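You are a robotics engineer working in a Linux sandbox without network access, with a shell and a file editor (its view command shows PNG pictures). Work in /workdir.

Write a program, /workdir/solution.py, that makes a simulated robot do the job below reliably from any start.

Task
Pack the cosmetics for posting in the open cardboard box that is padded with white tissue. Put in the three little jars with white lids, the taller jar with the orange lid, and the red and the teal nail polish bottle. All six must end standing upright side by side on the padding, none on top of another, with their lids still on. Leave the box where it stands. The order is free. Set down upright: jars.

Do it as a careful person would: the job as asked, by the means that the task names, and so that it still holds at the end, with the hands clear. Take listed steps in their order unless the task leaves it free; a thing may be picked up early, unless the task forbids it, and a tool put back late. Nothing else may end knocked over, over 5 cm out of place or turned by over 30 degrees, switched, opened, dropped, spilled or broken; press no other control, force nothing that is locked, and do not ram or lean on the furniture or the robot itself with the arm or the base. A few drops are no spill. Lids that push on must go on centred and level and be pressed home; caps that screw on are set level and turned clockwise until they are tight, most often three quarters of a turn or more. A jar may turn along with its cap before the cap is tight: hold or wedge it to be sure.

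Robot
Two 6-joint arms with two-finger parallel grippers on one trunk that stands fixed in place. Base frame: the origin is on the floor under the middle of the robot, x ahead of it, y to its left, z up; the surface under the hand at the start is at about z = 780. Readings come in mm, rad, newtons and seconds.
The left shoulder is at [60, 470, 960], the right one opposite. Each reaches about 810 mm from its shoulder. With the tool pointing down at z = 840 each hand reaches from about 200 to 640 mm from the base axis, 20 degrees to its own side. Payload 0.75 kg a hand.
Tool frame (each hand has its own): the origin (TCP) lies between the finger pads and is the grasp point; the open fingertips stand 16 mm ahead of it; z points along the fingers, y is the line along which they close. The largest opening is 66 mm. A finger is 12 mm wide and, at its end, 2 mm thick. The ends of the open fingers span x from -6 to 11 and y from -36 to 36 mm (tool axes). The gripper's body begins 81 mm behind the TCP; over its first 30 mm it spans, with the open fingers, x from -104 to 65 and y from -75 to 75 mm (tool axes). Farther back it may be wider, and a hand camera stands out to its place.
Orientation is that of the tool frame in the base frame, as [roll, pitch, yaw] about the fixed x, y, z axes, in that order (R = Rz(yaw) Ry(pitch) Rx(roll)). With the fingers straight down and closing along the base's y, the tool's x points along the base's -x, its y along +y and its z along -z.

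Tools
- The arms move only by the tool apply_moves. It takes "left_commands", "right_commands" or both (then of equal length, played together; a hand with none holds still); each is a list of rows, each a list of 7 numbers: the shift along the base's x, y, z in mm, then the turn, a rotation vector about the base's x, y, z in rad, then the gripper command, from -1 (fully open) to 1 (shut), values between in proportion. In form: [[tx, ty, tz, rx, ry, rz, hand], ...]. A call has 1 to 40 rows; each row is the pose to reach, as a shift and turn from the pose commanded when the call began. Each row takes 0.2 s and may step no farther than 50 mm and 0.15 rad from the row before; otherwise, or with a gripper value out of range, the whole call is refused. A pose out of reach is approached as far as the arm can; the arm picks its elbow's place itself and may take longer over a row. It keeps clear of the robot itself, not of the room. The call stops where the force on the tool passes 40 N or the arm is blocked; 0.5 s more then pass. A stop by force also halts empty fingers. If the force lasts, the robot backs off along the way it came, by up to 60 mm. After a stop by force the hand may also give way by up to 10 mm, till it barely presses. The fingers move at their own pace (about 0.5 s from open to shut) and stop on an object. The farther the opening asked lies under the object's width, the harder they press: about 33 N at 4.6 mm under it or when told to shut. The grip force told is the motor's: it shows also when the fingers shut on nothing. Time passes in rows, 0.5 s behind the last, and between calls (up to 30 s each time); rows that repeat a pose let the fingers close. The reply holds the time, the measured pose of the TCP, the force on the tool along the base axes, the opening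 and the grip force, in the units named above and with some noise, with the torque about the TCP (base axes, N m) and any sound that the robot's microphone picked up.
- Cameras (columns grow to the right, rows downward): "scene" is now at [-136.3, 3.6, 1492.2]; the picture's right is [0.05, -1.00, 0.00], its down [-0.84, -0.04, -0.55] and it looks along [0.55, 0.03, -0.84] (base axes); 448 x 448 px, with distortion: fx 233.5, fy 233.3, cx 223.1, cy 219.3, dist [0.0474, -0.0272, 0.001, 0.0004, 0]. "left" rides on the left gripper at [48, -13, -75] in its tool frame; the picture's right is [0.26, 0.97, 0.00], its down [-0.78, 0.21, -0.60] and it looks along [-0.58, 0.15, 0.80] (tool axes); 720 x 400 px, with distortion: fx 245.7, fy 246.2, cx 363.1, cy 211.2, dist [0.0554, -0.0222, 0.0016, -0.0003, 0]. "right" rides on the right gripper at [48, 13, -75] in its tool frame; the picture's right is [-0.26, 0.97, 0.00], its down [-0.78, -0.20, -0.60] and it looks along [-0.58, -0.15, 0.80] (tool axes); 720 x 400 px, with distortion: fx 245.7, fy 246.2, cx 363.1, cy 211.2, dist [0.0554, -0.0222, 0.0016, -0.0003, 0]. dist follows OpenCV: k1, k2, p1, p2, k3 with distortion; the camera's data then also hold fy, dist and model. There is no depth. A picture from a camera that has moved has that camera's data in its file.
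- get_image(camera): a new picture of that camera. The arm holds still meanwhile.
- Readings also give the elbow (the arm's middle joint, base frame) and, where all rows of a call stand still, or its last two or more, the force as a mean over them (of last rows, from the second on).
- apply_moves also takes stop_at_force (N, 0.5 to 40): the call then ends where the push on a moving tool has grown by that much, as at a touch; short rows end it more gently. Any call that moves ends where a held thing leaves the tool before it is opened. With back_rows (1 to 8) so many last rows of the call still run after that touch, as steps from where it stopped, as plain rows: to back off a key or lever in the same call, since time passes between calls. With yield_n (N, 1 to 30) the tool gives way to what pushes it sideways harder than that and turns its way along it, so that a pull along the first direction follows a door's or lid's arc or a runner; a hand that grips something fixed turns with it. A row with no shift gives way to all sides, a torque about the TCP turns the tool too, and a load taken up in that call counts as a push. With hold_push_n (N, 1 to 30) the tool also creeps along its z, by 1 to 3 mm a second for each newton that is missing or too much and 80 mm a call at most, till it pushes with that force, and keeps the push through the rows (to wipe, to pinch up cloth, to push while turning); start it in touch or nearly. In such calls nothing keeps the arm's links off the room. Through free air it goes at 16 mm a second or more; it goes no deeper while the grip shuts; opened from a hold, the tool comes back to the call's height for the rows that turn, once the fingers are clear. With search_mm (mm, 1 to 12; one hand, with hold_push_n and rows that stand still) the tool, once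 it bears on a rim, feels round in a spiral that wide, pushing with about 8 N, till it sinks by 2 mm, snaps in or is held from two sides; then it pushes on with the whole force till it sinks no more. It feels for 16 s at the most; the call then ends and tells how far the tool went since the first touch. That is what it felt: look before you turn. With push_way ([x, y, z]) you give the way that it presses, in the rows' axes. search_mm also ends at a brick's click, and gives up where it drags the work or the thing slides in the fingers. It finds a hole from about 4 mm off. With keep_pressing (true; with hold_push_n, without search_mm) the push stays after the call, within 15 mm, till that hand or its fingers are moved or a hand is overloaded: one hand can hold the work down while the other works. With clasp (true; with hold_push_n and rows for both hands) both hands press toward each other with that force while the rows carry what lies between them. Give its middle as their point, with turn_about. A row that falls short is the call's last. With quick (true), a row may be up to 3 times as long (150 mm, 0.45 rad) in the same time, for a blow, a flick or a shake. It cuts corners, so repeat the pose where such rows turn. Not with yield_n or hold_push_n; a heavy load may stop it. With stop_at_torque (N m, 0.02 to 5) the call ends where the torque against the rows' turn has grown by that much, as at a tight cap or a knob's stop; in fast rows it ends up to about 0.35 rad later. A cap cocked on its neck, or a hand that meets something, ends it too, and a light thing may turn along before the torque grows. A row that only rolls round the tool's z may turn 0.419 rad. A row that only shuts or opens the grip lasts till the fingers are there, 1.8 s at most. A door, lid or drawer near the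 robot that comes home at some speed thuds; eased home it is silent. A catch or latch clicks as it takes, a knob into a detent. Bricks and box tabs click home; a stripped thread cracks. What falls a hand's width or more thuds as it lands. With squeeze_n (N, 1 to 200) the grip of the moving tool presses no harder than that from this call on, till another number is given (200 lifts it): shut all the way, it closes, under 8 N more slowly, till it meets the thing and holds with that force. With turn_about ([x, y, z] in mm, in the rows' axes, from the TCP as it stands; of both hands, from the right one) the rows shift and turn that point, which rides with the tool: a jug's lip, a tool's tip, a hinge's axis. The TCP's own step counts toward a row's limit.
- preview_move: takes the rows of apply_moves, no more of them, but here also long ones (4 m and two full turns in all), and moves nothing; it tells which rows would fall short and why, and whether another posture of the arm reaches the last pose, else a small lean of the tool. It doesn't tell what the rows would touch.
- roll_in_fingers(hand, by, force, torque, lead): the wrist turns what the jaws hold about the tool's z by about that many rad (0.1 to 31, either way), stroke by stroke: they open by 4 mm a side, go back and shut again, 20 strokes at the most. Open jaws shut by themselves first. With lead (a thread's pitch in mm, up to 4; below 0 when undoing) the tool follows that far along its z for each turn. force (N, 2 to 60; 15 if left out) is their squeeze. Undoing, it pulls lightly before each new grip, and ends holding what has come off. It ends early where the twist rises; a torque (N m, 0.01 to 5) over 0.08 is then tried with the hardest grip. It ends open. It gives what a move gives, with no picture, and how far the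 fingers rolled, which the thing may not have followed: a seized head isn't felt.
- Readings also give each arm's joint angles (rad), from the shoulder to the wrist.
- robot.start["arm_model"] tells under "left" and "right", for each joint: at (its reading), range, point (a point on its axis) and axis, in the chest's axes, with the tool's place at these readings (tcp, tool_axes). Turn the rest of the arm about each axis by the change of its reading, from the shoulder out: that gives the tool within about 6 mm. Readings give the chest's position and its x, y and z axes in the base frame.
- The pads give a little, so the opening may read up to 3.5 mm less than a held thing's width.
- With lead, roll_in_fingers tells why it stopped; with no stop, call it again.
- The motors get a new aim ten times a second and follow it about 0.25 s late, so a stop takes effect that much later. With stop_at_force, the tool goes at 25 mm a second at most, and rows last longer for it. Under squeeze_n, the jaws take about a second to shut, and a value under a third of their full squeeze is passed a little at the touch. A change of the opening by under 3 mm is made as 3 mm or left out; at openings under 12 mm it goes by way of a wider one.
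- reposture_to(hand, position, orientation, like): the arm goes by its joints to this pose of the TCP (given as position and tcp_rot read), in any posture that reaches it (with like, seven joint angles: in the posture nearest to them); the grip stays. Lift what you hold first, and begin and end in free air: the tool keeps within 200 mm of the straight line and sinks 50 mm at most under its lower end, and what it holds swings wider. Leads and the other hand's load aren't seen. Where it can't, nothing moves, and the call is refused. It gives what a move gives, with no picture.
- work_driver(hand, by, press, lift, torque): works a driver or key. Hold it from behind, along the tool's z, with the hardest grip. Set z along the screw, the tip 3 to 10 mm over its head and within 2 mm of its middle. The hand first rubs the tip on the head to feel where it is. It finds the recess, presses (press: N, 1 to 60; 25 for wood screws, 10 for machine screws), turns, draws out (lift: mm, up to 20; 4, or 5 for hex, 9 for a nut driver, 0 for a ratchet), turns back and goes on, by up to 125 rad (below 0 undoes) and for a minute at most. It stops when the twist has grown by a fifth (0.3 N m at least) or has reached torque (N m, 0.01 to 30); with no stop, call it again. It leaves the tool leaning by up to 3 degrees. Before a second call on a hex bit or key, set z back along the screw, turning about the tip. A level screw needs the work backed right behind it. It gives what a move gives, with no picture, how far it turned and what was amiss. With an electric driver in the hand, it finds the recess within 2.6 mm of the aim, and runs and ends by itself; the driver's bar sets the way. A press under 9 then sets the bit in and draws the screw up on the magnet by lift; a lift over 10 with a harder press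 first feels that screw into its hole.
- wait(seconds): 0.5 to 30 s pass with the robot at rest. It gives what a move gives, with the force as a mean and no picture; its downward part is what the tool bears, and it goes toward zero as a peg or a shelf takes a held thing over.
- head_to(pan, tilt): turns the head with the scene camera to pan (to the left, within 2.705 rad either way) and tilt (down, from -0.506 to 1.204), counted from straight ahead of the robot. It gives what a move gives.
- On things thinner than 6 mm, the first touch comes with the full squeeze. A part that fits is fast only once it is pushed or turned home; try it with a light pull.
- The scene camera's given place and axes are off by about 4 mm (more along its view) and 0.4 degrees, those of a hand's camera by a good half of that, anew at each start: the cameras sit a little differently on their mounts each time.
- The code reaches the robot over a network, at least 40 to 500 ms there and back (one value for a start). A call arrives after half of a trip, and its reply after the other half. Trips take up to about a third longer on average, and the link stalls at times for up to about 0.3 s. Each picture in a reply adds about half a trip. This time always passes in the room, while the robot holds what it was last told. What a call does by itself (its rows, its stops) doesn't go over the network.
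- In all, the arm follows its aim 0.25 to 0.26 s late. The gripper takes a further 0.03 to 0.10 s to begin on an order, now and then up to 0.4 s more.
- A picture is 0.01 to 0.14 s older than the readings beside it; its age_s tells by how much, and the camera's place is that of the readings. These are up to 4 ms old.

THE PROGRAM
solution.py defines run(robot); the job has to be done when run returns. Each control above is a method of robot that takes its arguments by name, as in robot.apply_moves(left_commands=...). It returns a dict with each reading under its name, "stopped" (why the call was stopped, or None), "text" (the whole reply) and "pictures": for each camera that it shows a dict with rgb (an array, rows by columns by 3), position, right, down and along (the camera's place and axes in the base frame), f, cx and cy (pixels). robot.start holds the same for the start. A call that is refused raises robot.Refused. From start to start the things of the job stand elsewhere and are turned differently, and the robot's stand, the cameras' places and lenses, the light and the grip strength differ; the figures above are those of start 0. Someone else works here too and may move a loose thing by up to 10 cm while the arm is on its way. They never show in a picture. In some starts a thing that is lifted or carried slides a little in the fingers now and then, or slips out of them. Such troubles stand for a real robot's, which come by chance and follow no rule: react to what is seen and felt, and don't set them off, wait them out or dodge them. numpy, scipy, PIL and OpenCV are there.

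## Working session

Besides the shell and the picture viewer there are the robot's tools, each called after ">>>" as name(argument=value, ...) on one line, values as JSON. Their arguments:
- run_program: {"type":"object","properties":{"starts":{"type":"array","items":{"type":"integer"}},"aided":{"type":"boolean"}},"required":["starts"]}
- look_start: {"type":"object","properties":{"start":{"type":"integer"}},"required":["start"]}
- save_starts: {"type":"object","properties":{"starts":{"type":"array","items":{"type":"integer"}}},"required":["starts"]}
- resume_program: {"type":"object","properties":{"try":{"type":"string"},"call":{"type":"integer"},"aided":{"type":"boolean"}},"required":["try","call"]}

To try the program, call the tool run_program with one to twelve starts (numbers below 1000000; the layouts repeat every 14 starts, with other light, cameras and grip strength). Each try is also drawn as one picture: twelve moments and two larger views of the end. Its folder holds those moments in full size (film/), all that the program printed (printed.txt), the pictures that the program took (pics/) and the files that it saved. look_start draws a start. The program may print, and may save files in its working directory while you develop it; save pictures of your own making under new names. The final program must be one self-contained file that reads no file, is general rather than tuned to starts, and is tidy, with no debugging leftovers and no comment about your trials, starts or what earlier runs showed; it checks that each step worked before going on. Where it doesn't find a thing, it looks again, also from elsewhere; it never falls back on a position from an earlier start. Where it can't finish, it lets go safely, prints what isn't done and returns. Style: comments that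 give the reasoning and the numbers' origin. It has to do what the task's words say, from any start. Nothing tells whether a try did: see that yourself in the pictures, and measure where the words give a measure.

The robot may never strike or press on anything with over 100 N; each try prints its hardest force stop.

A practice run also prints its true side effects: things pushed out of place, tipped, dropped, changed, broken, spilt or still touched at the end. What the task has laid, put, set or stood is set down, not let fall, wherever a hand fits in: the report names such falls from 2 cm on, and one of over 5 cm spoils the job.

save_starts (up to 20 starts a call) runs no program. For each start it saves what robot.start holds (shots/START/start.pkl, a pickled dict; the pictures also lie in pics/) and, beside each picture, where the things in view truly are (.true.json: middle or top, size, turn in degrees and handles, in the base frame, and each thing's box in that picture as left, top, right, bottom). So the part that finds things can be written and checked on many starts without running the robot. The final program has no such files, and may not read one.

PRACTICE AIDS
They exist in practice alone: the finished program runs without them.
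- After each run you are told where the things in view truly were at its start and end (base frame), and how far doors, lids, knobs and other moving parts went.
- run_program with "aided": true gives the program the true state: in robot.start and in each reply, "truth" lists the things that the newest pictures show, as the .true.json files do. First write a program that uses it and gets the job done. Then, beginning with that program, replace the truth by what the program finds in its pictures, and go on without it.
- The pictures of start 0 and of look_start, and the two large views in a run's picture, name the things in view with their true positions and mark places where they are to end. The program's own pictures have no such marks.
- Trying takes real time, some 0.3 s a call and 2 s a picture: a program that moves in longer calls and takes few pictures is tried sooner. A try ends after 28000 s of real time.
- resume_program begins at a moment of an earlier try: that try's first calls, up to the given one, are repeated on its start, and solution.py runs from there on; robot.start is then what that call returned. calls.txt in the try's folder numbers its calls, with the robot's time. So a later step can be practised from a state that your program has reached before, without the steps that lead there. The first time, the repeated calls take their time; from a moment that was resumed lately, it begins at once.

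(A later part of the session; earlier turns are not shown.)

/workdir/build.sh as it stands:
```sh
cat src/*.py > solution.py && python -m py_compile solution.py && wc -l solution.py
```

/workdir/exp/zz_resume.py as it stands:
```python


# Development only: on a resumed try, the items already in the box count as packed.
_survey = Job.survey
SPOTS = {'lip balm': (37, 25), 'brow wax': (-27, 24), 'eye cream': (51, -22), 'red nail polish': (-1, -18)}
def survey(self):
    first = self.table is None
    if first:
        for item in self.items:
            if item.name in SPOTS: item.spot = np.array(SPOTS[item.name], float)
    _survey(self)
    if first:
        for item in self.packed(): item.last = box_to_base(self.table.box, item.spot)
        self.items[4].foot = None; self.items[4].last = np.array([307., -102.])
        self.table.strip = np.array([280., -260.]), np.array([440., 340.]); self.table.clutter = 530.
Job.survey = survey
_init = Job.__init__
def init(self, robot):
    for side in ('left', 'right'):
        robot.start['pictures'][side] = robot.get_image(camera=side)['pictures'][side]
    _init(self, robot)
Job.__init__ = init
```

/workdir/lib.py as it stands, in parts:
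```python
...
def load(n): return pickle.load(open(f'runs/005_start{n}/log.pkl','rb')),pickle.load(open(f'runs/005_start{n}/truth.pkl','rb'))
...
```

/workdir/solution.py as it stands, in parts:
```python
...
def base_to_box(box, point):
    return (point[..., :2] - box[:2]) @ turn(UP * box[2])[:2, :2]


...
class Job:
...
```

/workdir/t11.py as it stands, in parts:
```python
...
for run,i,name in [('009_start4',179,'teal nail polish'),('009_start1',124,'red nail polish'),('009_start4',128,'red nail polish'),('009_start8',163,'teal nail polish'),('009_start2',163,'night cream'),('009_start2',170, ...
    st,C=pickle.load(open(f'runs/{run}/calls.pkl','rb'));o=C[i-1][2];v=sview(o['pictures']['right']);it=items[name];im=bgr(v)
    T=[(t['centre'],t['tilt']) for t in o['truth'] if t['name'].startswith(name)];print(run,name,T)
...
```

>>> run_program(starts=[100,101,102,103,104,105,106,107,108,109,110,111], aided=true)

```text
start 100: the program ran to its end; ended at 379 s after 217 calls; force stops 0; side effects: none; picture: runs/019_start100/film.png
truly, at the start (base frame, mm): eye cream jar middle [400.0, 240.0, 798.0], turned -90.0 degrees; tissue box top [372.0, 128.0, 783.0], turned -175.0 degrees; brow wax jar middle [310.0, 240.0, 793.0], turned -90.0 degrees; lip balm jar middle [350.0, 310.0, 791.0], turned -90.0 degrees; red nail polish bottle middle [400.0, -120.0, 809.0], turned -90.0 degrees; teal nail polish bottle middle [310.0, -120.0, 809.0], turned -90.0 degrees; night cream jar middle [350.0, -200.0, 822.0], turned -90.0 degrees; teal nail polish cap middle [310.0, -120.0, 836.0], turned -90.0 degrees; red nail polish cap middle [400.0, -120.0, 836.0], turned -90.0 degrees; night cream cap middle [350.0, -200.0, 862.0], turned -90.0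 degrees; tissue box middle [372.0, 128.0, 816.0], turned -175.0 degrees; nail tip stand middle [560.0, -35.0, 797.0], turned -90.0 degrees; nail tip stand middle [560.0, 45.0, 797.0], turned -90.0 degrees; gel pot middle [560.0, -115.0, 793.0], turned -90.0 degrees; brow wax cap middle [310.0, 240.0, 803.0], turned -90.0 degrees; eye cream cap middle [400.0, 240.0, 813.0], turned -90.0 degrees
truly, at the end (base frame, mm): tissue box top [372.0, 128.0, 783.0], turned -175.0 degrees; red nail polish bottle middle [351.0, 104.0, 812.0], turned 22.0 degrees; night cream jar middle [307.0, 146.0, 825.0], turned -7.0 degrees; night cream cap middle [307.0, 146.0, 865.0], turned -7.0 degrees; brow wax cap middle [360.0, 146.0, 806.0], turned -89.0 degrees; red nail polish cap middle [351.0, 104.0, 839.0], turned 22.0 degrees; hair roller middle [545.0, 395.0, 805.0], turned -90.0 degrees; teal nail polish cap middle [301.0, 94.0, 839.0], turned -14.0 degrees; hair roller middle [537.0, 295.0, 805.0], turned -90.0 degrees; tissue box middle [372.0, 128.0, 816.0], turned -175.0 degrees; eye cream cap middle [406.0, 107.0, 816.0], turned -94.0 degrees; brush soap middle [538.0, -300.0, 790.0], turned -90.0 degrees; hair roller middle [600.0, 345.0, 805.0], turned -90.0 degrees; straightener jaw middle [616.0, 485.0, 828.0], turned to 10.0 degrees (shut 10.0, open 0.0); hair roller middle [588.0, 235.0, 805.0], turned -90.0 degrees; rinsing bowl middle [635.0, -415.0, 825.0], turned -90.0 degrees
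truly, parts that move: towel drawer slides from 0 (shut) to 328 (open) mm: 0 at the start, 0 to 0 on the way, 0 at the end; roller heater key slides from 0 (shut) to 2 (open) mm: -0 at the start, -0 to -0 on the way, -0 at the end; nail kit drawer slides from 0 (shut) to 328 (open) mm: 0 at the start, 0 to 0 on the way, 0 at the end; straightener jaw turns from 10 (shut) to 0 (open) degrees: 10 at the start, 10 to 10 on the way, 10 at the end

start 101: the program ran to its end; ended at 362 s after 232 calls; force stops 0; side effects: none; picture: runs/019_start101/film.png
truly, at the start (base frame, mm): eye cream jar middle [350.0, 190.0, 798.0], turned -90.0 degrees; tissue box top [307.0, 22.0, 783.0], turned 80.0 degrees; brow wax jar middle [260.0, 190.0, 793.0], turned -90.0 degrees; lip balm jar middle [300.0, 260.0, 791.0], turned -90.0 degrees; red nail polish bottle middle [350.0, -170.0, 809.0], turned -90.0 degrees; teal nail polish bottle middle [260.0, -170.0, 809.0], turned -90.0 degrees; night cream jar middle [300.0, -250.0, 822.0], turned -90.0 degrees; red nail polish cap middle [350.0, -170.0, 836.0], turned -90.0 degrees; teal nail polish cap middle [260.0, -170.0, 836.0], turned -90.0 degrees; night cream cap middle [300.0, -250.0, 862.0], turned -90.0 degrees; eye cream cap middle [350.0, 190.0, 813.0], turned -90.0 degrees; tissue box middle [307.0, 22.0, 816.0], turned 80.0 degrees; hair roller middle [487.0, 245.0, 805.0], turned -90.0 degrees; lip balm cap middle [300.0, 260.0, 799.0], turned -90.0 degrees; hair roller middle [495.0, 345.0, 805.0], turned -90.0 degrees; brow wax cap middle [260.0, 190.0, 803.0], turned -90.0 degrees
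truly, at the end (base frame, mm): tissue box top [307.0, 22.0, 783.0], turned 80.0 degrees; red nail polish bottle middle [277.0, -55.0, 812.0], turned -60.0 degrees; teal nail polish bottle middle [319.0, -48.0, 812.0], turned 1.0 degrees; night cream jar middle [325.0, 13.0, 825.0], turned 50.0 degrees; hair roller middle [495.0, 345.0, 805.0], turned -90.0 degrees; brush soap middle [488.0, -350.0, 790.0], turned -90.0 degrees; hair roller middle [487.0, 245.0, 805.0], turned -90.0 degrees; straightener jaw middle [566.0, 435.0, 828.0], turned to 10.0 degrees (shut 10.0, open 0.0); hair roller middle [550.0, 295.0, 805.0], turned -90.0 degrees; rinsing bowl middle [585.0, -465.0, 825.0], turned -90.0 degrees; eye cream cap middle [340.0, 66.0, 816.0], turned 0.0 degrees; hair roller middle [538.0, 185.0, 805.0], turned -90.0 degrees; red nail polish cap middle [277.0, -55.0, 839.0], turned -60.0 degrees; teal nail polish cap middle [319.0, -48.0, 839.0], turned 1.0 degrees; heat mat middle [590.0, 435.0, 781.0], turned -90.0 degrees; brow wax cap middle [288.0, 55.0, 806.0], turned -19.0 degrees
truly, parts that move: straightener jaw turns from 10 (shut) to 0 (open) degrees: 10 at the start, 10 to 10 on the way, 10 at the end

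start 102: the program ran to its end; ended at 356 s after 225 calls; force stops 0; side effects: none; picture: runs/019_start102/film.png
truly, at the start (base frame, mm): eye cream jar middle [350.0, 240.0, 798.0], turned -90.0 degrees; tissue box top [275.0, 82.0, 783.0], turned -91.0 degrees; brow wax jar middle [260.0, 240.0, 793.0], turned -90.0 degrees; lip balm jar middle [300.0, 310.0, 791.0], turned -90.0 degrees; red nail polish bottle middle [350.0, -120.0, 809.0], turned -90.0 degrees; teal nail polish bottle middle [260.0, -120.0, 809.0], turned -90.0 degrees; night cream jar middle [300.0, -200.0, 822.0], turned -90.0 degrees; red nail polish cap middle [350.0, -120.0, 836.0], turned -90.0 degrees; teal nail polish cap middle [260.0, -120.0, 836.0], turned -90.0 degrees; night cream cap middle [300.0, -200.0, 862.0], turned -90.0 degrees; tissue box middle [275.0, 82.0, 816.0], turned -91.0 degrees; nail tip stand middle [510.0, -35.0, 797.0], turned -90.0 degrees; nail tip stand middle [510.0, 45.0, 797.0], turned -90.0 degrees; gel pot middle [510.0, -115.0, 793.0], turned -90.0 degrees; eye cream cap middle [350.0, 240.0, 813.0], turned -90.0 degrees; sponge middle [525.0, 140.0, 796.0]
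truly, at the end (base frame, mm): tissue box top [279.0, 83.0, 783.0], turned -93.0 degrees; red nail polish bottle middle [304.0, 55.0, 812.0], turned -59.0 degrees; teal nail polish bottle middle [296.0, 1.0, 812.0], turned -88.0 degrees; night cream jar middle [260.0, 32.0, 825.0], turned -143.0 degrees; hair roller middle [495.0, 395.0, 805.0], turned -90.0 degrees; hair roller middle [487.0, 295.0, 805.0], turned -90.0 degrees; eye cream cap middle [287.0, 153.0, 816.0], turned -78.0 degrees; brush soap middle [488.0, -300.0, 790.0], turned -90.0 degrees; hair roller middle [550.0, 345.0, 805.0], turned -90.0 degrees; straightener jaw middle [566.0, 485.0, 828.0], turned to 10.0 degrees (shut 10.0, open 0.0); hair roller middle [538.0, 235.0, 805.0], turned -90.0 degrees; brow wax cap middle [307.0, 99.0, 806.0], turned -3.0 degrees; rinsing bowl middle [585.0, -415.0, 825.0], turned -90.0 degrees; red nail polish cap middle [304.0, 55.0, 839.0], turned -59.0 degrees; tissue box middle [279.0, 83.0, 816.0], turned -93.0 degrees; night cream cap middle [260.0, 32.0, 865.0], turned -143.0 degrees
truly, parts that move: towel drawer slides from 0 (shut) to 328 (open) mm: 0 at the start, 0 to 0 on the way, 0 at the end; straightener jaw turns from 10 (shut) to 0 (open) degrees: 10 at the start, 10 to 10 on the way, 10 at the end

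start 103: the program ran to its end; ended at 320 s after 215 calls; force stops 0; side effects: none; picture: runs/019_start103/film.png
truly, at the start (base frame, mm): eye cream jar middle [350.0, 190.0, 798.0], turned -90.0 degrees; tissue box top [298.0, 19.0, 783.0], turned -117.0 degrees; brow wax jar middle [260.0, 190.0, 793.0], turned -90.0 degrees; lip balm jar middle [300.0, 260.0, 791.0], turned -90.0 degrees; red nail polish bottle middle [350.0, -170.0, 809.0], turned -90.0 degrees; teal nail polish bottle middle [260.0, -170.0, 809.0], turned -90.0 degrees; night cream jar middle [300.0, -250.0, 822.0], turned -90.0 degrees; red nail polish cap middle [350.0, -170.0, 836.0], turned -90.0 degrees; teal nail polish cap middle [260.0, -170.0, 836.0], turned -90.0 degrees; night cream cap middle [300.0, -250.0, 862.0], turned -90.0 degrees; tissue box middle [298.0, 19.0, 816.0], turned -117.0 degrees; eye cream cap middle [350.0, 190.0, 813.0], turned -90.0 degrees; brow wax cap middle [260.0, 190.0, 803.0], turned -90.0 degrees; nail tip stand middle [510.0, -85.0, 797.0], turned -90.0 degrees; gel pot middle [510.0, -165.0, 793.0], turned -90.0 degrees; lip balm cap middle [300.0, 260.0, 799.0], turned -90.0 degrees
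truly, at the end (base frame, mm): tissue box top [298.0, 19.0, 783.0], turned -117.0 degrees; red nail polish bottle middle [309.0, -19.0, 812.0], turned 12.0 degrees; teal nail polish bottle middle [348.0, 77.0, 812.0], turned -41.0 degrees; night cream jar middle [266.0, -48.0, 825.0], turned -65.0 degrees; hair roller middle [495.0, 345.0, 805.0], turned -90.0 degrees; brush soap middle [488.0, -350.0, 790.0], turned -90.0 degrees; hair roller middle [487.0, 245.0, 805.0], turned -90.0 degrees; straightener jaw middle [566.0, 435.0, 828.0], turned to 10.0 degrees (shut 10.0, open 0.0); hair roller middle [550.0, 295.0, 805.0], turned -90.0 degrees; teal nail polish cap middle [348.0, 77.0, 839.0], turned -41.0 degrees; night cream cap middle [266.0, -48.0, 865.0], turned -65.0 degrees; rinsing bowl middle [585.0, -465.0, 825.0], turned -90.0 degrees; gel pot middle [510.0, -165.0, 793.0], turned -90.0 degrees; hair roller middle [538.0, 185.0, 805.0], turned -90.0 degrees; heat mat middle [590.0, 435.0, 781.0], turned -90.0 degrees; hair straightener middle [593.0, 435.0, 799.0], turned -90.0 degrees
truly, parts that move: straightener jaw turns from 10 (shut) to 0 (open) degrees: 10 at the start, 10 to 10 on the way, 10 at the end; nail kit drawer slides from 0 (shut) to 328 (open) mm: 0 at the start, 0 to 0 on the way, 0 at the end

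start 104: the program ran to its end; ended at 387 s after 257 calls; force stops 0; side effects: none; picture: runs/019_start104/film.png
truly, at the start (base frame, mm): eye cream jar middle [400.0, 140.0, 798.0], turned -90.0 degrees; tissue box top [371.0, -83.0, 783.0], turned -19.0 degrees; brow wax jar middle [310.0, 140.0, 793.0], turned -90.0 degrees; lip balm jar middle [350.0, 210.0, 791.0], turned -90.0 degrees; red nail polish bottle middle [400.0, -220.0, 809.0], turned -90.0 degrees; teal nail polish bottle middle [310.0, -220.0, 809.0], turned -90.0 degrees; night cream jar middle [350.0, -300.0, 822.0], turned -90.0 degrees; red nail polish cap middle [400.0, -220.0, 836.0], turned -90.0 degrees; night cream cap middle [350.0, -300.0, 862.0], turned -90.0 degrees; teal nail polish cap middle [310.0, -220.0, 836.0], turned -90.0 degrees; tissue box middle [371.0, -83.0, 816.0], turned -19.0 degrees; eye cream cap middle [400.0, 140.0, 813.0], turned -90.0 degrees; brow wax cap middle [310.0, 140.0, 803.0], turned -90.0 degrees; lip balm cap middle [350.0, 210.0, 799.0], turned -90.0 degrees; gel pot middle [560.0, -215.0, 793.0], turned -90.0 degrees; nail tip stand middle [560.0, -135.0, 797.0], turned -90.0 degrees
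truly, at the end (base frame, mm): tissue box top [370.0, -82.0, 783.0], turned -20.0 degrees; red nail polish bottle middle [393.0, -64.0, 812.0], turned -65.0 degrees; teal nail polish bottle middle [394.0, -112.0, 812.0], turned -104.0 degrees; night cream jar middle [448.0, -100.0, 825.0], turned -138.0 degrees; teal nail polish cap middle [394.0, -112.0, 839.0], turned -104.0 degrees; brush soap middle [538.0, -400.0, 790.0], turned -90.0 degrees; hair roller middle [545.0, 295.0, 805.0], turned -90.0 degrees; night cream cap middle [448.0, -100.0, 865.0], turned -138.0 degrees; eye cream cap middle [342.0, -101.0, 816.0], turned -178.0 degrees; red nail polish cap middle [393.0, -64.0, 839.0], turned -65.0 degrees; straightener jaw middle [616.0, 385.0, 828.0], turned to 10.0 degrees (shut 10.0, open 0.0); hair roller middle [537.0, 195.0, 805.0], turned -90.0 degrees; tissue box middle [370.0, -82.0, 816.0], turned -20.0 degrees; brow wax cap middle [297.0, -55.0, 806.0], turned -70.0 degrees; gel pot middle [560.0, -215.0, 793.0], turned -90.0 degrees; lip balm cap middle [339.0, -53.0, 802.0], turned -119.0 degrees
truly, parts that move: straightener jaw turns from 10 (shut) to 0 (open) degrees: 10 at the start, 10 to 10 on the way, 10 at the end; towel drawer slides from 0 (shut) to 328 (open) mm: 0 at the start, 0 to 0 on the way, 0 at the end; nail kit drawer slides from 0 (shut) to 328 (open) mm: 0 at the start, 0 to 0 on the way, 0 at the end; nail lamp key slides from 0 (shut) to 2 (open) mm: -0 at the start, -0 to -0 on the way, -0 at the end
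Looking again: the teal nail polish has slid to the fingertips

start 105: the program ran to its end; ended at 329 s after 218 calls; force stops 0; side effects: none; picture: runs/019_start105/film.png
truly, at the start (base frame, mm): eye cream jar middle [350.0, 190.0, 798.0], turned -90.0 degrees; tissue box top [367.0, 30.0, 783.0], turned -86.0 degrees; brow wax jar middle [260.0, 190.0, 793.0], turned -90.0 degrees; lip balm jar middle [300.0, 260.0, 791.0], turned -90.0 degrees; red nail polish bottle middle [350.0, -170.0, 809.0], turned -90.0 degrees; teal nail polish bottle middle [260.0, -170.0, 809.0], turned -90.0 degrees; night cream jar middle [300.0, -250.0, 822.0], turned -90.0 degrees; eye cream cap middle [350.0, 190.0, 813.0], turned -90.0 degrees; teal nail polish cap middle [260.0, -170.0, 836.0], turned -90.0 degrees; brow wax cap middle [260.0, 190.0, 803.0], turned -90.0 degrees; night cream cap middle [300.0, -250.0, 862.0], turned -90.0 degrees; red nail polish cap middle [350.0, -170.0, 836.0], turned -90.0 degrees; tissue box middle [367.0, 30.0, 816.0], turned -86.0 degrees; lip balm cap middle [300.0, 260.0, 799.0], turned -90.0 degrees; hair roller middle [487.0, 245.0, 805.0], turned -90.0 degrees; sponge middle [525.0, 90.0, 796.0]
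truly, at the end (base frame, mm): tissue box top [369.0, 30.0, 783.0], turned -87.0 degrees; red nail polish bottle middle [352.0, -48.0, 812.0], turned -131.0 degrees; teal nail polish bottle middle [401.0, -46.0, 812.0], turned -173.0 degrees; night cream jar middle [368.0, 4.0, 825.0], turned -100.0 degrees; hair roller middle [495.0, 345.0, 805.0], turned -90.0 degrees; brush soap middle [488.0, -350.0, 790.0], turned -90.0 degrees; hair roller middle [487.0, 245.0, 805.0], turned -90.0 degrees; straightener jaw middle [566.0, 435.0, 828.0], turned to 10.0 degrees (shut 10.0, open 0.0); hair roller middle [550.0, 295.0, 805.0], turned -90.0 degrees; eye cream cap middle [369.0, 102.0, 816.0], turned -92.0 degrees; rinsing bowl middle [585.0, -465.0, 825.0], turned -90.0 degrees; hair roller middle [538.0, 185.0, 805.0], turned -90.0 degrees; red nail polish cap middle [352.0, -48.0, 839.0], turned -131.0 degrees; heat mat middle [590.0, 435.0, 781.0], turned -90.0 degrees; gel pot middle [510.0, -165.0, 793.0], turned -90.0 degrees; hair straightener middle [593.0, 435.0, 799.0], turned -90.0 degrees
truly, parts that move: straightener jaw turns from 10 (shut) to 0 (open) degrees: 10 at the start, 10 to 10 on the way, 10 at the end

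start 106: the program ran to its end; ended at 400 s after 220 calls; force stops 0; side effects: none; picture: runs/019_start106/film.png
truly, at the start (base frame, mm): eye cream jar middle [400.0, 140.0, 798.0], turned -90.0 degrees; tissue box top [338.0, -26.0, 783.0], turned 95.0 degrees; lip balm jar middle [350.0, 210.0, 791.0], turned -90.0 degrees; red nail polish bottle middle [400.0, -220.0, 809.0], turned -90.0 degrees; teal nail polish bottle middle [310.0, -220.0, 809.0], turned -90.0 degrees; night cream jar middle [350.0, -300.0, 822.0], turned -90.0 degrees; teal nail polish cap middle [310.0, -220.0, 836.0], turned -90.0 degrees; red nail polish cap middle [400.0, -220.0, 836.0], turned -90.0 degrees; night cream cap middle [350.0, -300.0, 862.0], turned -90.0 degrees; tissue box middle [338.0, -26.0, 816.0], turned 95.0 degrees; eye cream cap middle [400.0, 140.0, 813.0], turned -90.0 degrees; brow wax cap middle [310.0, 140.0, 803.0], turned -90.0 degrees; lip balm cap middle [350.0, 210.0, 799.0], turned -90.0 degrees; nail tip stand middle [560.0, -135.0, 797.0], turned -90.0 degrees; hair roller middle [537.0, 195.0, 805.0], turned -90.0 degrees; gel pot middle [560.0, -215.0, 793.0], turned -90.0 degrees
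truly, at the end (base frame, mm): tissue box top [338.0, -26.0, 783.0], turned 95.0 degrees; red nail polish bottle middle [312.0, 46.0, 812.0], turned -59.0 degrees; teal nail polish bottle middle [372.0, -94.0, 812.0], turned -172.0 degrees; night cream jar middle [324.0, -88.0, 825.0], turned -115.0 degrees; night cream cap middle [324.0, -88.0, 865.0], turned -115.0 degrees; brush soap middle [538.0, -400.0, 790.0], turned -90.0 degrees; hair roller middle [545.0, 295.0, 805.0], turned -90.0 degrees; teal nail polish cap middle [372.0, -94.0, 839.0], turned -172.0 degrees; straightener jaw middle [616.0, 385.0, 828.0], turned to 10.0 degrees (shut 10.0, open 0.0); hair roller middle [537.0, 195.0, 805.0], turned -90.0 degrees; red nail polish cap middle [312.0, 46.0, 839.0], turned -59.0 degrees; gel pot middle [560.0, -215.0, 793.0], turned -90.0 degrees; hair roller middle [600.0, 245.0, 805.0], turned -90.0 degrees; eye cream cap middle [356.0, -45.0, 816.0], turned -2.0 degrees; towel drawer middle [436.0, 402.0, 663.0], slid to 0.0 (shut 0.0, open 328.0); rinsing bowl middle [635.0, -515.0, 825.0], turned -90.0 degrees
truly, parts that move: straightener jaw turns from 10 (shut) to 0 (open) degrees: 10 at the start, 10 to 10 on the way, 10 at the end; nail kit drawer slides from 0 (shut) to 328 (open) mm: 0 at the start, 0 to 0 on the way, 0 at the end; towel drawer slides from 0 (shut) to 328 (open) mm: 0 at the start, 0 to 0 on the way, 0 at the end

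start 107: the program ran to its end; ended at 392 s after 218 calls; force stops 0; side effects: none; picture: runs/019_start107/film.png
truly, at the start (base frame, mm): eye cream jar middle [400.0, 140.0, 798.0], turned -90.0 degrees; tissue box top [348.0, -31.0, 783.0], turned 106.0 degrees; brow wax jar middle [310.0, 140.0, 793.0], turned -90.0 degrees; lip balm jar middle [350.0, 210.0, 791.0], turned -90.0 degrees; red nail polish bottle middle [400.0, -220.0, 809.0], turned -90.0 degrees; teal nail polish bottle middle [310.0, -220.0, 809.0], turned -90.0 degrees; night cream jar middle [350.0, -300.0, 822.0], turned -90.0 degrees; eye cream cap middle [400.0, 140.0, 813.0], turned -90.0 degrees; brow wax cap middle [310.0, 140.0, 803.0], turned -90.0 degrees; tissue box middle [348.0, -31.0, 816.0], turned 106.0 degrees; lip balm cap middle [350.0, 210.0, 799.0], turned -90.0 degrees; teal nail polish cap middle [310.0, -220.0, 836.0], turned -90.0 degrees; night cream cap middle [350.0, -300.0, 862.0], turned -90.0 degrees; red nail polish cap middle [400.0, -220.0, 836.0], turned -90.0 degrees; hair roller middle [537.0, 195.0, 805.0], turned -90.0 degrees; sponge middle [575.0, 40.0, 796.0]
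truly, at the end (base frame, mm): tissue box top [348.0, -31.0, 783.0], turned 106.0 degrees; red nail polish bottle middle [391.0, -93.0, 812.0], turned -111.0 degrees; teal nail polish bottle middle [311.0, 46.0, 812.0], turned -65.0 degrees; night cream jar middle [343.0, -85.0, 825.0], turned -106.0 degrees; night cream cap middle [343.0, -85.0, 865.0], turned -106.0 degrees; brush soap middle [538.0, -400.0, 790.0], turned -90.0 degrees; red nail polish cap middle [391.0, -93.0, 839.0], turned -111.0 degrees; hair roller middle [545.0, 295.0, 805.0], turned -90.0 degrees; straightener jaw middle [616.0, 385.0, 828.0], turned to 10.0 degrees (shut 10.0, open 0.0); hair roller middle [537.0, 195.0, 805.0], turned -90.0 degrees; teal nail polish cap middle [311.0, 46.0, 839.0], turned -65.0 degrees; gel pot middle [560.0, -215.0, 793.0], turned -90.0 degrees; hair roller middle [600.0, 245.0, 805.0], turned -90.0 degrees; towel drawer middle [436.0, 402.0, 663.0], slid to 0.0 (shut 0.0, open 328.0); brow wax cap middle [367.0, -38.0, 806.0], turned -9.0 degrees; tissue box middle [348.0, -31.0, 816.0], turned 106.0 degrees
truly, parts that move: straightener jaw turns from 10 (shut) to 0 (open) degrees: 10 at the start, 10 to 10 on the way, 10 at the end; nail kit drawer slides from 0 (shut) to 328 (open) mm: 0 at the start, 0 to 0 on the way, 0 at the end; towel drawer slides from 0 (shut) to 328 (open) mm: 0 at the start, 0 to 0 on the way, 0 at the end

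start 108: the program ran to its end; ended at 375 s after 221 calls; force stops 0; side effects: none; picture: runs/019_start108/film.png
truly, at the start (base frame, mm): eye cream jar middle [350.0, 190.0, 798.0], turned -90.0 degrees; tissue box top [380.0, 15.0, 783.0], turned -96.0 degrees; brow wax jar middle [260.0, 190.0, 793.0], turned -90.0 degrees; lip balm jar middle [300.0, 260.0, 791.0], turned -90.0 degrees; red nail polish bottle middle [350.0, -170.0, 809.0], turned -90.0 degrees; teal nail polish bottle middle [260.0, -170.0, 809.0], turned -90.0 degrees; night cream jar middle [300.0, -250.0, 822.0], turned -90.0 degrees; red nail polish cap middle [350.0, -170.0, 836.0], turned -90.0 degrees; teal nail polish cap middle [260.0, -170.0, 836.0], turned -90.0 degrees; eye cream cap middle [350.0, 190.0, 813.0], turned -90.0 degrees; night cream cap middle [300.0, -250.0, 862.0], turned -90.0 degrees; brow wax cap middle [260.0, 190.0, 803.0], turned -90.0 degrees; lip balm cap middle [300.0, 260.0, 799.0], turned -90.0 degrees; tissue box middle [380.0, 15.0, 816.0], turned -96.0 degrees; hair roller middle [487.0, 245.0, 805.0], turned -90.0 degrees; nail tip stand middle [510.0, -85.0, 797.0], turned -90.0 degrees
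truly, at the end (base frame, mm): tissue box top [380.0, 15.0, 783.0], turned -96.0 degrees; red nail polish bottle middle [378.0, 93.0, 812.0], turned -133.0 degrees; teal nail polish bottle middle [356.0, -9.0, 812.0], turned 176.0 degrees; night cream jar middle [379.0, -58.0, 825.0], turned -47.0 degrees; hair roller middle [495.0, 345.0, 805.0], turned -90.0 degrees; brush soap middle [488.0, -350.0, 790.0], turned -90.0 degrees; hair roller middle [487.0, 245.0, 805.0], turned -90.0 degrees; straightener jaw middle [566.0, 435.0, 828.0], turned to 10.0 degrees (shut 10.0, open 0.0); hair roller middle [550.0, 295.0, 805.0], turned -90.0 degrees; red nail polish cap middle [378.0, 93.0, 839.0], turned -133.0 degrees; night cream cap middle [379.0, -58.0, 865.0], turned -47.0 degrees; rinsing bowl middle [585.0, -465.0, 825.0], turned -90.0 degrees; hair roller middle [538.0, 185.0, 805.0], turned -90.0 degrees; gel pot middle [510.0, -165.0, 793.0], turned -90.0 degrees; heat mat middle [590.0, 435.0, 781.0], turned -90.0 degrees; hair straightener middle [593.0, 435.0, 799.0], turned -90.0 degrees
truly, parts that move: roller heater key slides from 0 (shut) to 2 (open) mm: -0 at the start, -0 to -0 on the way, -0 at the end; straightener jaw turns from 10 (shut) to 0 (open) degrees: 10 at the start, 10 to 10 on the way, 10 at the end; claw clip jaw turns from 0 (shut) to 38 (open) degrees: -0 at the start, -0 to -0 on the way, -0 at the end

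start 109: the program ran to its end; ended at 338 s after 217 calls; force stops 0; side effects: none; picture: runs/019_start109/film.png
truly, at the start (base frame, mm): eye cream jar middle [350.0, 190.0, 798.0], turned -90.0 degrees; tissue box top [301.0, -5.0, 783.0], turned -113.0 degrees; brow wax jar middle [260.0, 190.0, 793.0], turned -90.0 degrees; lip balm jar middle [300.0, 260.0, 791.0], turned -90.0 degrees; red nail polish bottle middle [350.0, -170.0, 809.0], turned -90.0 degrees; teal nail polish bottle middle [260.0, -170.0, 809.0], turned -90.0 degrees; night cream jar middle [300.0, -250.0, 822.0], turned -90.0 degrees; eye cream cap middle [350.0, 190.0, 813.0], turned -90.0 degrees; red nail polish cap middle [350.0, -170.0, 836.0], turned -90.0 degrees; night cream cap middle [300.0, -250.0, 862.0], turned -90.0 degrees; teal nail polish cap middle [260.0, -170.0, 836.0], turned -90.0 degrees; lip balm cap middle [300.0, 260.0, 799.0], turned -90.0 degrees; brow wax cap middle [260.0, 190.0, 803.0], turned -90.0 degrees; hair roller middle [487.0, 245.0, 805.0], turned -90.0 degrees; hair roller middle [538.0, 185.0, 805.0], turned -90.0 degrees; tissue box middle [301.0, -5.0, 816.0], turned -113.0 degrees
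truly, at the end (base frame, mm): tissue box top [301.0, -5.0, 783.0], turned -113.0 degrees; red nail polish bottle middle [321.0, 72.0, 812.0], turned 13.0 degrees; teal nail polish bottle middle [297.0, -81.0, 812.0], turned 179.0 degrees; night cream jar middle [312.0, -27.0, 825.0], turned 22.0 degrees; hair roller middle [495.0, 345.0, 805.0], turned -90.0 degrees; brush soap middle [488.0, -350.0, 790.0], turned -90.0 degrees; hair roller middle [487.0, 245.0, 805.0], turned -90.0 degrees; straightener jaw middle [566.0, 435.0, 828.0], turned to 10.0 degrees (shut 10.0, open 0.0); hair roller middle [550.0, 295.0, 805.0], turned -90.0 degrees; teal nail polish cap middle [297.0, -81.0, 839.0], turned 179.0 degrees; rinsing bowl middle [585.0, -465.0, 825.0], turned -90.0 degrees; red nail polish cap middle [321.0, 72.0, 839.0], turned 13.0 degrees; gel pot middle [510.0, -165.0, 793.0], turned -90.0 degrees; night cream cap middle [312.0, -27.0, 865.0], turned 22.0 degrees; hair roller middle [538.0, 185.0, 805.0], turned -90.0 degrees; heat mat middle [590.0, 435.0, 781.0], turned -90.0 degrees
truly, parts that move: straightener jaw turns from 10 (shut) to 0 (open) degrees: 10 at the start, 10 to 10 on the way, 10 at the end; nail kit drawer slides from 0 (shut) to 328 (open) mm: 0 at the start, 0 to 0 on the way, 0 at the end

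start 110: the program ran to its end; ended at 361 s after 217 calls; force stops 0; side effects: none; picture: runs/019_start110/film.png
truly, at the start (base frame, mm): eye cream jar middle [350.0, 190.0, 798.0], turned -90.0 degrees; tissue box top [308.0, 10.0, 783.0], turned 89.0 degrees; lip balm jar middle [300.0, 260.0, 791.0], turned -90.0 degrees; red nail polish bottle middle [350.0, -170.0, 809.0], turned -90.0 degrees; teal nail polish bottle middle [260.0, -170.0, 809.0], turned -90.0 degrees; night cream jar middle [300.0, -250.0, 822.0], turned -90.0 degrees; eye cream cap middle [350.0, 190.0, 813.0], turned -90.0 degrees; night cream cap middle [300.0, -250.0, 862.0], turned -90.0 degrees; red nail polish cap middle [350.0, -170.0, 836.0], turned -90.0 degrees; teal nail polish cap middle [260.0, -170.0, 836.0], turned -90.0 degrees; lip balm cap middle [300.0, 260.0, 799.0], turned -90.0 degrees; brow wax cap middle [260.0, 190.0, 803.0], turned -90.0 degrees; hair roller middle [487.0, 245.0, 805.0], turned -90.0 degrees; hair roller middle [538.0, 185.0, 805.0], turned -90.0 degrees; sponge middle [525.0, 90.0, 796.0]; hair roller middle [495.0, 345.0, 805.0], turned -90.0 degrees
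truly, at the end (base frame, mm): tissue box top [308.0, 10.0, 783.0], turned 89.0 degrees; red nail polish bottle middle [323.0, -68.0, 812.0], turned -56.0 degrees; teal nail polish bottle middle [295.0, 91.0, 812.0], turned -15.0 degrees; night cream jar middle [326.0, -5.0, 825.0], turned -128.0 degrees; hair roller middle [495.0, 345.0, 805.0], turned -90.0 degrees; brush soap middle [488.0, -350.0, 790.0], turned -90.0 degrees; hair roller middle [487.0, 245.0, 805.0], turned -90.0 degrees; straightener jaw middle [566.0, 435.0, 828.0], turned to 10.0 degrees (shut 10.0, open 0.0); teal nail polish cap middle [295.0, 91.0, 839.0], turned -15.0 degrees; hair roller middle [550.0, 295.0, 805.0], turned -90.0 degrees; rinsing bowl middle [585.0, -465.0, 825.0], turned -90.0 degrees; red nail polish cap middle [323.0, -68.0, 839.0], turned -56.0 degrees; hair roller middle [538.0, 185.0, 805.0], turned -90.0 degrees; gel pot middle [510.0, -165.0, 793.0], turned -90.0 degrees; eye cream cap middle [329.0, 54.0, 816.0], turned -11.0 degrees; heat mat middle [590.0, 435.0, 781.0], turned -90.0 degrees
truly, parts that move: straightener jaw turns from 10 (shut) to 0 (open) degrees: 10 at the start, 10 to 10 on the way, 10 at the end

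start 111: the program ran to its end; ended at 352 s after 235 calls; force stops 0; side effects: none; picture: runs/019_start111/film.png
truly, at the start (base frame, mm): eye cream jar middle [350.0, 240.0, 798.0], turned -90.0 degrees; tissue box top [346.0, 48.0, 783.0], turned -125.0 degrees; brow wax jar middle [260.0, 240.0, 793.0], turned -90.0 degrees; lip balm jar middle [300.0, 310.0, 791.0], turned -90.0 degrees; red nail polish bottle middle [350.0, -120.0, 809.0], turned -90.0 degrees; teal nail polish bottle middle [260.0, -120.0, 809.0], turned -90.0 degrees; night cream jar middle [300.0, -200.0, 822.0], turned -90.0 degrees; red nail polish cap middle [350.0, -120.0, 836.0], turned -90.0 degrees; night cream cap middle [300.0, -200.0, 862.0], turned -90.0 degrees; teal nail polish cap middle [260.0, -120.0, 836.0], turned -90.0 degrees; eye cream cap middle [350.0, 240.0, 813.0], turned -90.0 degrees; tissue box middle [346.0, 48.0, 816.0], turned -125.0 degrees; brow wax cap middle [260.0, 240.0, 803.0], turned -90.0 degrees; lip balm cap middle [300.0, 310.0, 799.0], turned -90.0 degrees; hair roller middle [487.0, 295.0, 805.0], turned -90.0 degrees; nail tip stand middle [510.0, -35.0, 797.0], turned -90.0 degrees
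truly, at the end (base frame, mm): tissue box top [348.0, 47.0, 783.0], turned -125.0 degrees; red nail polish bottle middle [344.0, -7.0, 812.0], turned -37.0 degrees; teal nail polish bottle middle [296.0, -12.0, 812.0], turned -125.0 degrees; night cream jar middle [318.0, 36.0, 825.0], turned -20.0 degrees; hair roller middle [495.0, 395.0, 805.0], turned -90.0 degrees; hair roller middle [487.0, 295.0, 805.0], turned -90.0 degrees; brush soap middle [488.0, -300.0, 790.0], turned -90.0 degrees; hair roller middle [550.0, 345.0, 805.0], turned -90.0 degrees; straightener jaw middle [566.0, 485.0, 828.0], turned to 10.0 degrees (shut 10.0, open 0.0); eye cream cap middle [394.0, 106.0, 816.0], turned -165.0 degrees; hair roller middle [538.0, 235.0, 805.0], turned -90.0 degrees; rinsing bowl middle [585.0, -415.0, 825.0], turned -90.0 degrees; night cream cap middle [318.0, 36.0, 865.0], turned -20.0 degrees; brow wax cap middle [349.0, 81.0, 806.0], turned -114.0 degrees; heat mat middle [590.0, 485.0, 781.0], turned -90.0 degrees; sponge middle [525.0, 140.0, 796.0]
truly, parts that move: straightener jaw turns from 10 (shut) to 0 (open) degrees: 10 at the start, 10 to 10 on the way, 10 at the end; towel drawer slides from 0 (shut) to 328 (open) mm: 0 at the start, 0 to 0 on the way, 0 at the end; nail lamp key slides from 0 (shut) to 2 (open) mm: -0 at the start, -0 to -0 on the way, -0 at the end; claw clip jaw turns from 0 (shut) to 38 (open) degrees: -0 at the start, -0 to -0 on the way, -0 at the end
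Looking again: the red nail polish came loose or was caught as it was lifted
```

```bash
cd /workdir && python3 acc.py 019 && grep -H "SURPRISE\|SLID\|STOPPED\|Traceback" runs/019_*/log.txt | cut -c1-200; grep -h "   touch" runs/019_*/log.txt | awk '{print $3, $NF}' | tr -d ']' | sort -k2 -n | sed -n '1,3p;$p'; grep -h "   touch" runs/019_*/log.txt | awk '{print $3, $NF}' | tr -d ']' | sort -k2 -n | tail -5; grep -h "plan risk" runs/019_*/log.txt | awk '{print $NF}' | sort -n | tail -5
```

```text
019_start100 lip[-1 -2] bro[0 -3] eye[2 -2] red[0 2] tea[2 1] nig[2 3] 
019_start101 lip[-0 -1] bro[0 0] eye[-3 -3] red[3 -2] tea[1 3] nig[3 1] 
019_start102 lip[-2 -3] MOVED3 bro[-8 -5] MOVED4 eye[-5 -4] red[1 -3] tea[2 -1] nig[0 -5] | BOX4
019_start103 lip[-2 -2]s0.89 bro[-3 -2] eye[-2 -4] red[3 -2] tea[-4 -3] nig[1 -5] 
019_start104 lip[-5 6] bro[-5 -0] eye[-7 3] red[-3 -2] tea[-3 -4] nig[-4 -3] 
019_start105 lip[-4 -3] bro[-3 -4] eye[-4 -4] red[-1 -3] tea[-5 -3] nig[-0 -4] | BOX2
019_start106 lip[-1 -0] bro[-3 -1] eye[-2 3] red[2 -1] tea[4 -0] nig[4 -2] 
019_start107 lip[-0 2] bro[1 -1] eye[-3 4] red[2 2] tea[3 -3] nig[3 -2] 
019_start108 lip[-1 -8] bro[-1 -3] eye[-1 -5] red[-1 -4] tea[1 -4] nig[2 -5] 
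019_start109 lip[-2 -3] bro[-4 -4] eye[-6 -4] red[-0 -3] tea[3 -3] nig[0 0] 
019_start110 lip[3 1] bro[-2 -1] eye[-1 2] red[3 -1] tea[2 -2] nig[4 1] 
019_start111 lip[-1 -6] MOVED3 bro[-2 -4] MOVED3 eye[-3 -4]s0.87 red[3 -1] tea[4 -2] nig[-1 -1] | BOX2
72 rms [2.9 3.1] max [8.  7.5]
runs/019_start103/log.txt:[191]    SLID
runs/019_start104/log.txt:[170]    SLID
runs/019_start104/log.txt:[170] SURPRISE the teal nail polish has slid to the fingertips
runs/019_start111/log.txt:[130] STOPPED stopped in row 7 (right hand): the held thing left the tool; the commanded pose is now the measured one
runs/019_start111/log.txt:[130] SURPRISE the red nail polish came loose or was caught as it was lifted
True -3.5
True -3.3
True -3.2
True 4.3
True 2.2
True 2.4
True 3.1
True 3.5
True 4.3
1.62
1.72
1.90
2.01
2.38
```

```bash
cd /workdir && cat > slips.py <<'EOF'
import pickle,glob,numpy as np
N=['lip balm jar','brow wax jar','eye cream jar','red nail polish bottle','teal nail polish bottle','night cream jar']
n=0
for d in sorted(glob.glob('runs/*/calls.pkl')):
    try: st,C=pickle.load(open(d,'rb'))
    except Exception: continue
    n+=1
    for i,(name,k,o) in enumerate(C):
        if o.get('stopped') and 'left the tool' in o['stopped']:
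            side='left' if 'left_commands' in k else 'right';p=np.array(o[side+'_position'])
            prev=[c[2] for c in C[:i] if c[0]=='apply_moves'][-1]
            after={}
            for c in C[i+1:i+14]:
                for t in c[2].get('truth',[]):
                    if t['name'] in N and t['name'] not in after and np.hypot(*(t['centre'][:2]-p[:2]))<140: after[t['name']]=(t['centre'],t['tilt'])
            print(d[5:-10],i+1,'from',np.round(prev[side+'_position']),'to',np.round(p),'w',prev[side+'_gripper_width'],{a[:5]:b for a,b in after.items() if b[1]>5})
print(n)
EOF
python3 slips.py
```

```text
008_start0 210 from [ 352. -202.  876.] to [ 351. -197.  965.] w 47.6 {'night': ([424.0, -159.0, 804.0], 89)}
008_start0 211 from [ 351. -197.  965.] to [ 350. -201.  965.] w 0.0 {}
008_start4 175 from [ 262. -115.  841.] to [ 265. -110.  952.] w 16.9 {'teal ': ([263.0, -78.0, 796.0], 89)}
009_start1 122 from [ 354. -169.  840.] to [ 356. -166.  934.] w 16.8 {'red n': ([402.0, -194.0, 796.0], 89)}
009_start2 161 from [ 315. -127.  840.] to [ 315. -124.  934.] w 16.8 {'teal ': ([314.0, -64.0, 796.0], 89)}
009_start4 126 from [ 354. -126.  839.] to [ 356. -120.  924.] w 16.9 {}
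009_start4 177 from [ 262. -115.  837.] to [ 265. -118.  932.] w 16.9 {'teal ': ([310.0, -122.0, 796.0], 89)}
009_start8 161 from [ 310. -211.  843.] to [ 311. -211.  939.] w 16.8 {}
011_start2 159 from [ 316. -124.  838.] to [ 316. -119.  915.] w 16.8 {}
011_start6 57 from [312. 136. 800.] to [314. 135. 893.] w 36.7 {}
012_start23 131 from [ 401. -214.  838.] to [ 404. -212.  932.] w 16.7 {'red n': ([426.0, -272.0, 796.0], 89)}
016_start14 239 from [ 313. -118.  840.] to [ 313. -115.  939.] w 16.8 {'teal ': ([276.0, -75.0, 796.0], 89)}
016_start17 197 from [ 364. -182.  839.] to [ 362. -177.  931.] w 14.9 {'red n': ([408.0, -176.0, 796.0], 89)}
019_start111 130 from [ 349. -114.  838.] to [ 350. -115.  920.] w 16.8 {}
60
```

```bash
cd /workdir && cat > mkresume.py <<'EOF'
import pickle,sys,numpy as np
N={'lip balm':'lip balm jar','brow wax':'brow wax jar','eye cream':'eye cream jar','red nail polish':'red nail polish bottle','teal nail polish':'teal nail polish bottle','night cream':'night cream jar'}
cases={}
for run,call in [('008_start0',210),('008_start4',175),('009_start1',122),('009_start2',161),('009_start4',177),('012_start23',131),('016_start17',197)]:
    st,C=pickle.load(open(f'runs/{run}/calls.pkl','rb'));first={};last={}
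    for o in [st]+[c[2] for c in C[:call]]:
        for t in o.get('truth',[]):
            for n,f in N.items():
                if t['name'] in (f,n+' cap'): first.setdefault(n,t['centre'][:2]);last[n]=t['centre'][:2]
    o=C[call-1][2];side='left' if 'left_commands' in C[call-1][1] else 'right';p=np.array(o[side+'_position'][:2])
    fallen=min(first,key=lambda n:np.linalg.norm(first[n]-p))
    order=list(N);packed={n:last[n] for n in order if np.linalg.norm(np.subtract(last[n],first[n]))>60 and n!=fallen}
    cases[round(o['clock'])]=(list(first.values()),packed,fallen,p.tolist());print(run,call,o['clock'],packed,fallen)
open('exp/zz_resume.py','w').write('''

# Development only: on a resumed try, the items already in the box count as packed.
CASES = %r
_survey, _init = Job.survey, Job.__init__
def survey(self):
    first = self.table is None
    places, packed, fallen, last = CASES[min(CASES, key=lambda c: abs(c - self.robot.start['clock']) + np.linalg.norm(np.subtract(CASES[c][3], self.robot.start['right_position'][:2])))]
    if first:
        for item in self.items:
            if item.name in packed: item.spot = np.zeros(2)
            if item.name == fallen: item.last = np.array(last)
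    _survey(self)
    if first:
        for item in self.packed(): item.last = np.array(packed[item.name]); item.spot = base_to_box(self.table.box, item.last + [-4, 6])
        places = np.array(places + [self.table.box[:2]])
        self.table.strip = places.min(0) - 20, places.max(0) + 20; self.table.clutter = places[:, 0].max() + 110
def init(self, robot):
    for side in ('left', 'right'):
        robot.start['pictures'][side] = robot.get_image(camera=side)['pictures'][side]
    _init(self, robot)
Job.survey, Job.__init__ = survey, init
''' % cases)
EOF
python3 mkresume.py; sh build.sh; cat exp/zz_resume.py >> solution.py
```

```text
008_start0 210 245.2 {'lip balm': [431.0, 87.0], 'brow wax': [383.0, 91.0], 'eye cream': [421.0, 138.0], 'red nail polish': [393.0, -15.0], 'teal nail polish': [356.0, 15.0]} night cream
008_start4 175 200.0 {'lip balm': [253.0, 81.0], 'brow wax': [305.0, 103.0], 'eye cream': [282.0, 152.0], 'red nail polish': [305.0, 0.0]} teal nail polish
009_start1 122 229.5 {'lip balm': [289.0, 14.0], 'brow wax': [357.0, 26.0], 'eye cream': [271.0, -36.0]} red nail polish
009_start2 161 224.2 {'lip balm': [382.0, 150.0], 'brow wax': [403.0, 103.0], 'eye cream': [451.0, 134.0], 'red nail polish': [316.0, 146.0]} teal nail polish
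009_start4 177 264.2 {'lip balm': [256.0, 70.0], 'brow wax': [298.0, 103.0], 'eye cream': [256.0, 132.0], 'red nail polish': [300.0, 52.0]} teal nail polish
012_start23 131 250.5 {'lip balm': [363.0, 10.0], 'brow wax': [323.0, -19.0], 'eye cream': [326.0, 41.0]} red nail polish
016_start17 197 351.8 {'lip balm': [292.0, 73.0], 'brow wax': [280.0, 1.0], 'eye cream': [322.0, -30.0]} red nail polish
1397 solution.py
```

```bash
cd /workdir && tail -22 solution.py | cut -c1-160 && ls runs | tail -3
```

```text
# Development only: on a resumed try, the items already in the box count as packed.
CASES = {245: ([[400.0, 240.0], [310.0, 240.0], [350.0, 310.0], [400.0, -120.0], [310.0, -120.0], [350.0, -200.0]], {'lip balm': [431.0, 87.0], 'brow wax': [383
_survey, _init = Job.survey, Job.__init__
def survey(self):
    first = self.table is None
    places, packed, fallen, last = CASES[min(CASES, key=lambda c: abs(c - self.robot.start['clock']) + np.linalg.norm(np.subtract(CASES[c][3], self.robot.start[
    if first:
        for item in self.items:
            if item.name in packed: item.spot = np.zeros(2)
            if item.name == fallen: item.last = np.array(last)
    _survey(self)
    if first:
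        for item in self.packed(): item.last = np.array(packed[item.name]); item.spot = base_to_box(self.table.box, item.last + [-4, 6])
        places = np.array(places + [self.table.box[:2]])
        self.table.strip = places.min(0) - 20, places.max(0) + 20; self.table.clutter = places[:, 0].max() + 110
def init(self, robot):
    for side in ('left', 'right'):
        robot.start['pictures'][side] = robot.get_image(camera=side)['pictures'][side]
    _init(self, robot)
Job.survey, Job.__init__ = survey, init
019_start109
019_start110
019_start111
```

>>> resume_program(try="008_start0", call=210, aided=true)

```text
start 0: the program ran to its end; ended at 403 s after 89 calls; force stops 0; side effects: none; picture: runs/020_start0/film.png
truly, at the start (base frame, mm): eye cream jar middle [400.0, 240.0, 798.0], turned -90.0 degrees; tissue box top [396.0, 67.0, 783.0], turned -106.0 degrees; brow wax jar middle [310.0, 240.0, 793.0], turned -90.0 degrees; lip balm jar middle [350.0, 310.0, 791.0], turned -90.0 degrees; red nail polish bottle middle [400.0, -120.0, 809.0], turned -90.0 degrees; teal nail polish bottle middle [310.0, -120.0, 809.0], turned -90.0 degrees; night cream jar middle [350.0, -200.0, 822.0], turned -90.0 degrees; teal nail polish cap middle [310.0, -120.0, 836.0], turned -90.0 degrees; red nail polish cap middle [400.0, -120.0, 836.0], turned -90.0 degrees; night cream cap middle [350.0, -200.0, 862.0], turned -90.0 degrees; eye cream cap middle [400.0, 240.0, 813.0], turned -90.0 degrees; brow wax cap middle [310.0, 240.0, 803.0], turned -90.0 degrees; lip balm cap middle [350.0, 310.0, 799.0], turned -90.0 degrees; tissue box middle [396.0, 67.0, 816.0], turned -106.0 degrees; hair roller middle [537.0, 295.0, 805.0], turned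 -90.0 degrees; gel pot middle [560.0, -115.0, 793.0], turned -90.0 degrees
truly, at the end (base frame, mm): tissue box top [396.0, 67.0, 783.0], turned -106.0 degrees; red nail polish bottle middle [393.0, -15.0, 812.0], turned -70.0 degrees; teal nail polish bottle middle [356.0, 15.0, 812.0], turned 165.0 degrees; night cream jar middle [411.0, 40.0, 825.0], turned -78.0 degrees; hair roller middle [545.0, 395.0, 805.0], turned -90.0 degrees; hair roller middle [537.0, 295.0, 805.0], turned -90.0 degrees; eye cream cap middle [421.0, 138.0, 816.0], turned -102.0 degrees; brush soap middle [538.0, -300.0, 790.0], turned -90.0 degrees; hair roller middle [600.0, 345.0, 805.0], turned -90.0 degrees; brow wax cap middle [383.0, 91.0, 806.0], turned -94.0 degrees; straightener jaw middle [616.0, 485.0, 828.0], turned to 10.0 degrees (shut 10.0, open 0.0); hair roller middle [588.0, 235.0, 805.0], turned -90.0 degrees; night cream cap middle [411.0, 40.0, 865.0], turned -78.0 degrees; lip balm cap middle [431.0, 87.0, 802.0], turned -33.0 degrees; tissue box middle [396.0, 67.0, 816.0], turned -106.0 degrees; rinsing bowl middle [635.0, -415.0, 825.0], turned -90.0 degrees
truly, parts that move: towel drawer slides from 0 (shut) to 328 (open) mm: 0 at the start, 0 to 0 on the way, 0 at the end; nail kit drawer slides from 0 (shut) to 328 (open) mm: 0 at the start, 0 to 0 on the way, 0 at the end; straightener jaw turns from 10 (shut) to 0 (open) degrees: 10 at the start, 10 to 10 on the way, 10 at the end; nail lamp key slides from 0 (shut) to 2 (open) mm: -0 at the start, -0 to -0 on the way, -0 at the end
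```

>>> resume_program(try="008_start4", call=175, aided=true)

```text
start 4: the program ran to its end; ended at 472 s after 162 calls; force stops 1, the hardest at 50 N; side effects: none; picture: runs/021_start4/film.png
truly, at the start (base frame, mm): eye cream jar middle [350.0, 240.0, 798.0], turned -90.0 degrees; tissue box top [275.0, 82.0, 783.0], turned -91.0 degrees; lip balm jar middle [300.0, 310.0, 791.0], turned -90.0 degrees; red nail polish bottle middle [350.0, -120.0, 809.0], turned -90.0 degrees; teal nail polish bottle middle [260.0, -120.0, 809.0], turned -90.0 degrees; night cream jar middle [300.0, -200.0, 822.0], turned -90.0 degrees; red nail polish cap middle [350.0, -120.0, 836.0], turned -90.0 degrees; night cream cap middle [300.0, -200.0, 862.0], turned -90.0 degrees; teal nail polish cap middle [260.0, -120.0, 836.0], turned -90.0 degrees; tissue box middle [275.0, 82.0, 816.0], turned -91.0 degrees; gel pot middle [510.0, -115.0, 793.0], turned -90.0 degrees; nail tip stand middle [510.0, -35.0, 797.0], turned -90.0 degrees; nail tip stand middle [510.0, 45.0, 797.0], turned -90.0 degrees; eye cream cap middle [350.0, 240.0, 813.0], turned -90.0 degrees; nail lamp key middle [645.0, -75.0, 872.0], slid to -0.0 (shut 0.0, open 2.0); brow wax cap middle [260.0, 240.0, 803.0], turned -90.0 degrees
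truly, at the end (base frame, mm): tissue box top [277.0, 82.0, 783.0], turned -92.0 degrees; red nail polish bottle middle [306.0, -1.0, 812.0], turned -146.0 degrees; night cream jar middle [260.0, 20.0, 825.0], turned -140.0 degrees; hair roller middle [495.0, 395.0, 805.0], turned -90.0 degrees; hair roller middle [487.0, 295.0, 805.0], turned -90.0 degrees; eye cream cap middle [282.0, 152.0, 816.0], turned -78.0 degrees; brush soap middle [488.0, -300.0, 790.0], turned -90.0 degrees; hair roller middle [550.0, 345.0, 805.0], turned -90.0 degrees; straightener jaw middle [566.0, 485.0, 828.0], turned to 10.0 degrees (shut 10.0, open 0.0); hair roller middle [538.0, 235.0, 805.0], turned -90.0 degrees; brow wax cap middle [306.0, 102.0, 806.0], turned -1.0 degrees; rinsing bowl middle [585.0, -415.0, 825.0], turned -90.0 degrees; teal nail polish cap middle [299.0, 55.0, 839.0], turned -53.0 degrees; tissue box middle [277.0, 82.0, 816.0], turned -92.0 degrees; night cream cap middle [260.0, 20.0, 865.0], turned -140.0 degrees; heat mat middle [590.0, 485.0, 781.0], turned -90.0 degrees
truly, parts that move: nail lamp key slides from 0 (shut) to 2 (open) mm: -0 at the start, -0 to -0 on the way, -0 at the end; straightener jaw turns from 10 (shut) to 0 (open) degrees: 10 at the start, 10 to 10 on the way, 10 at the end; nail kit drawer slides from 0 (shut) to 328 (open) mm: 0 at the start, 0 to 0 on the way, 0 at the end
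```

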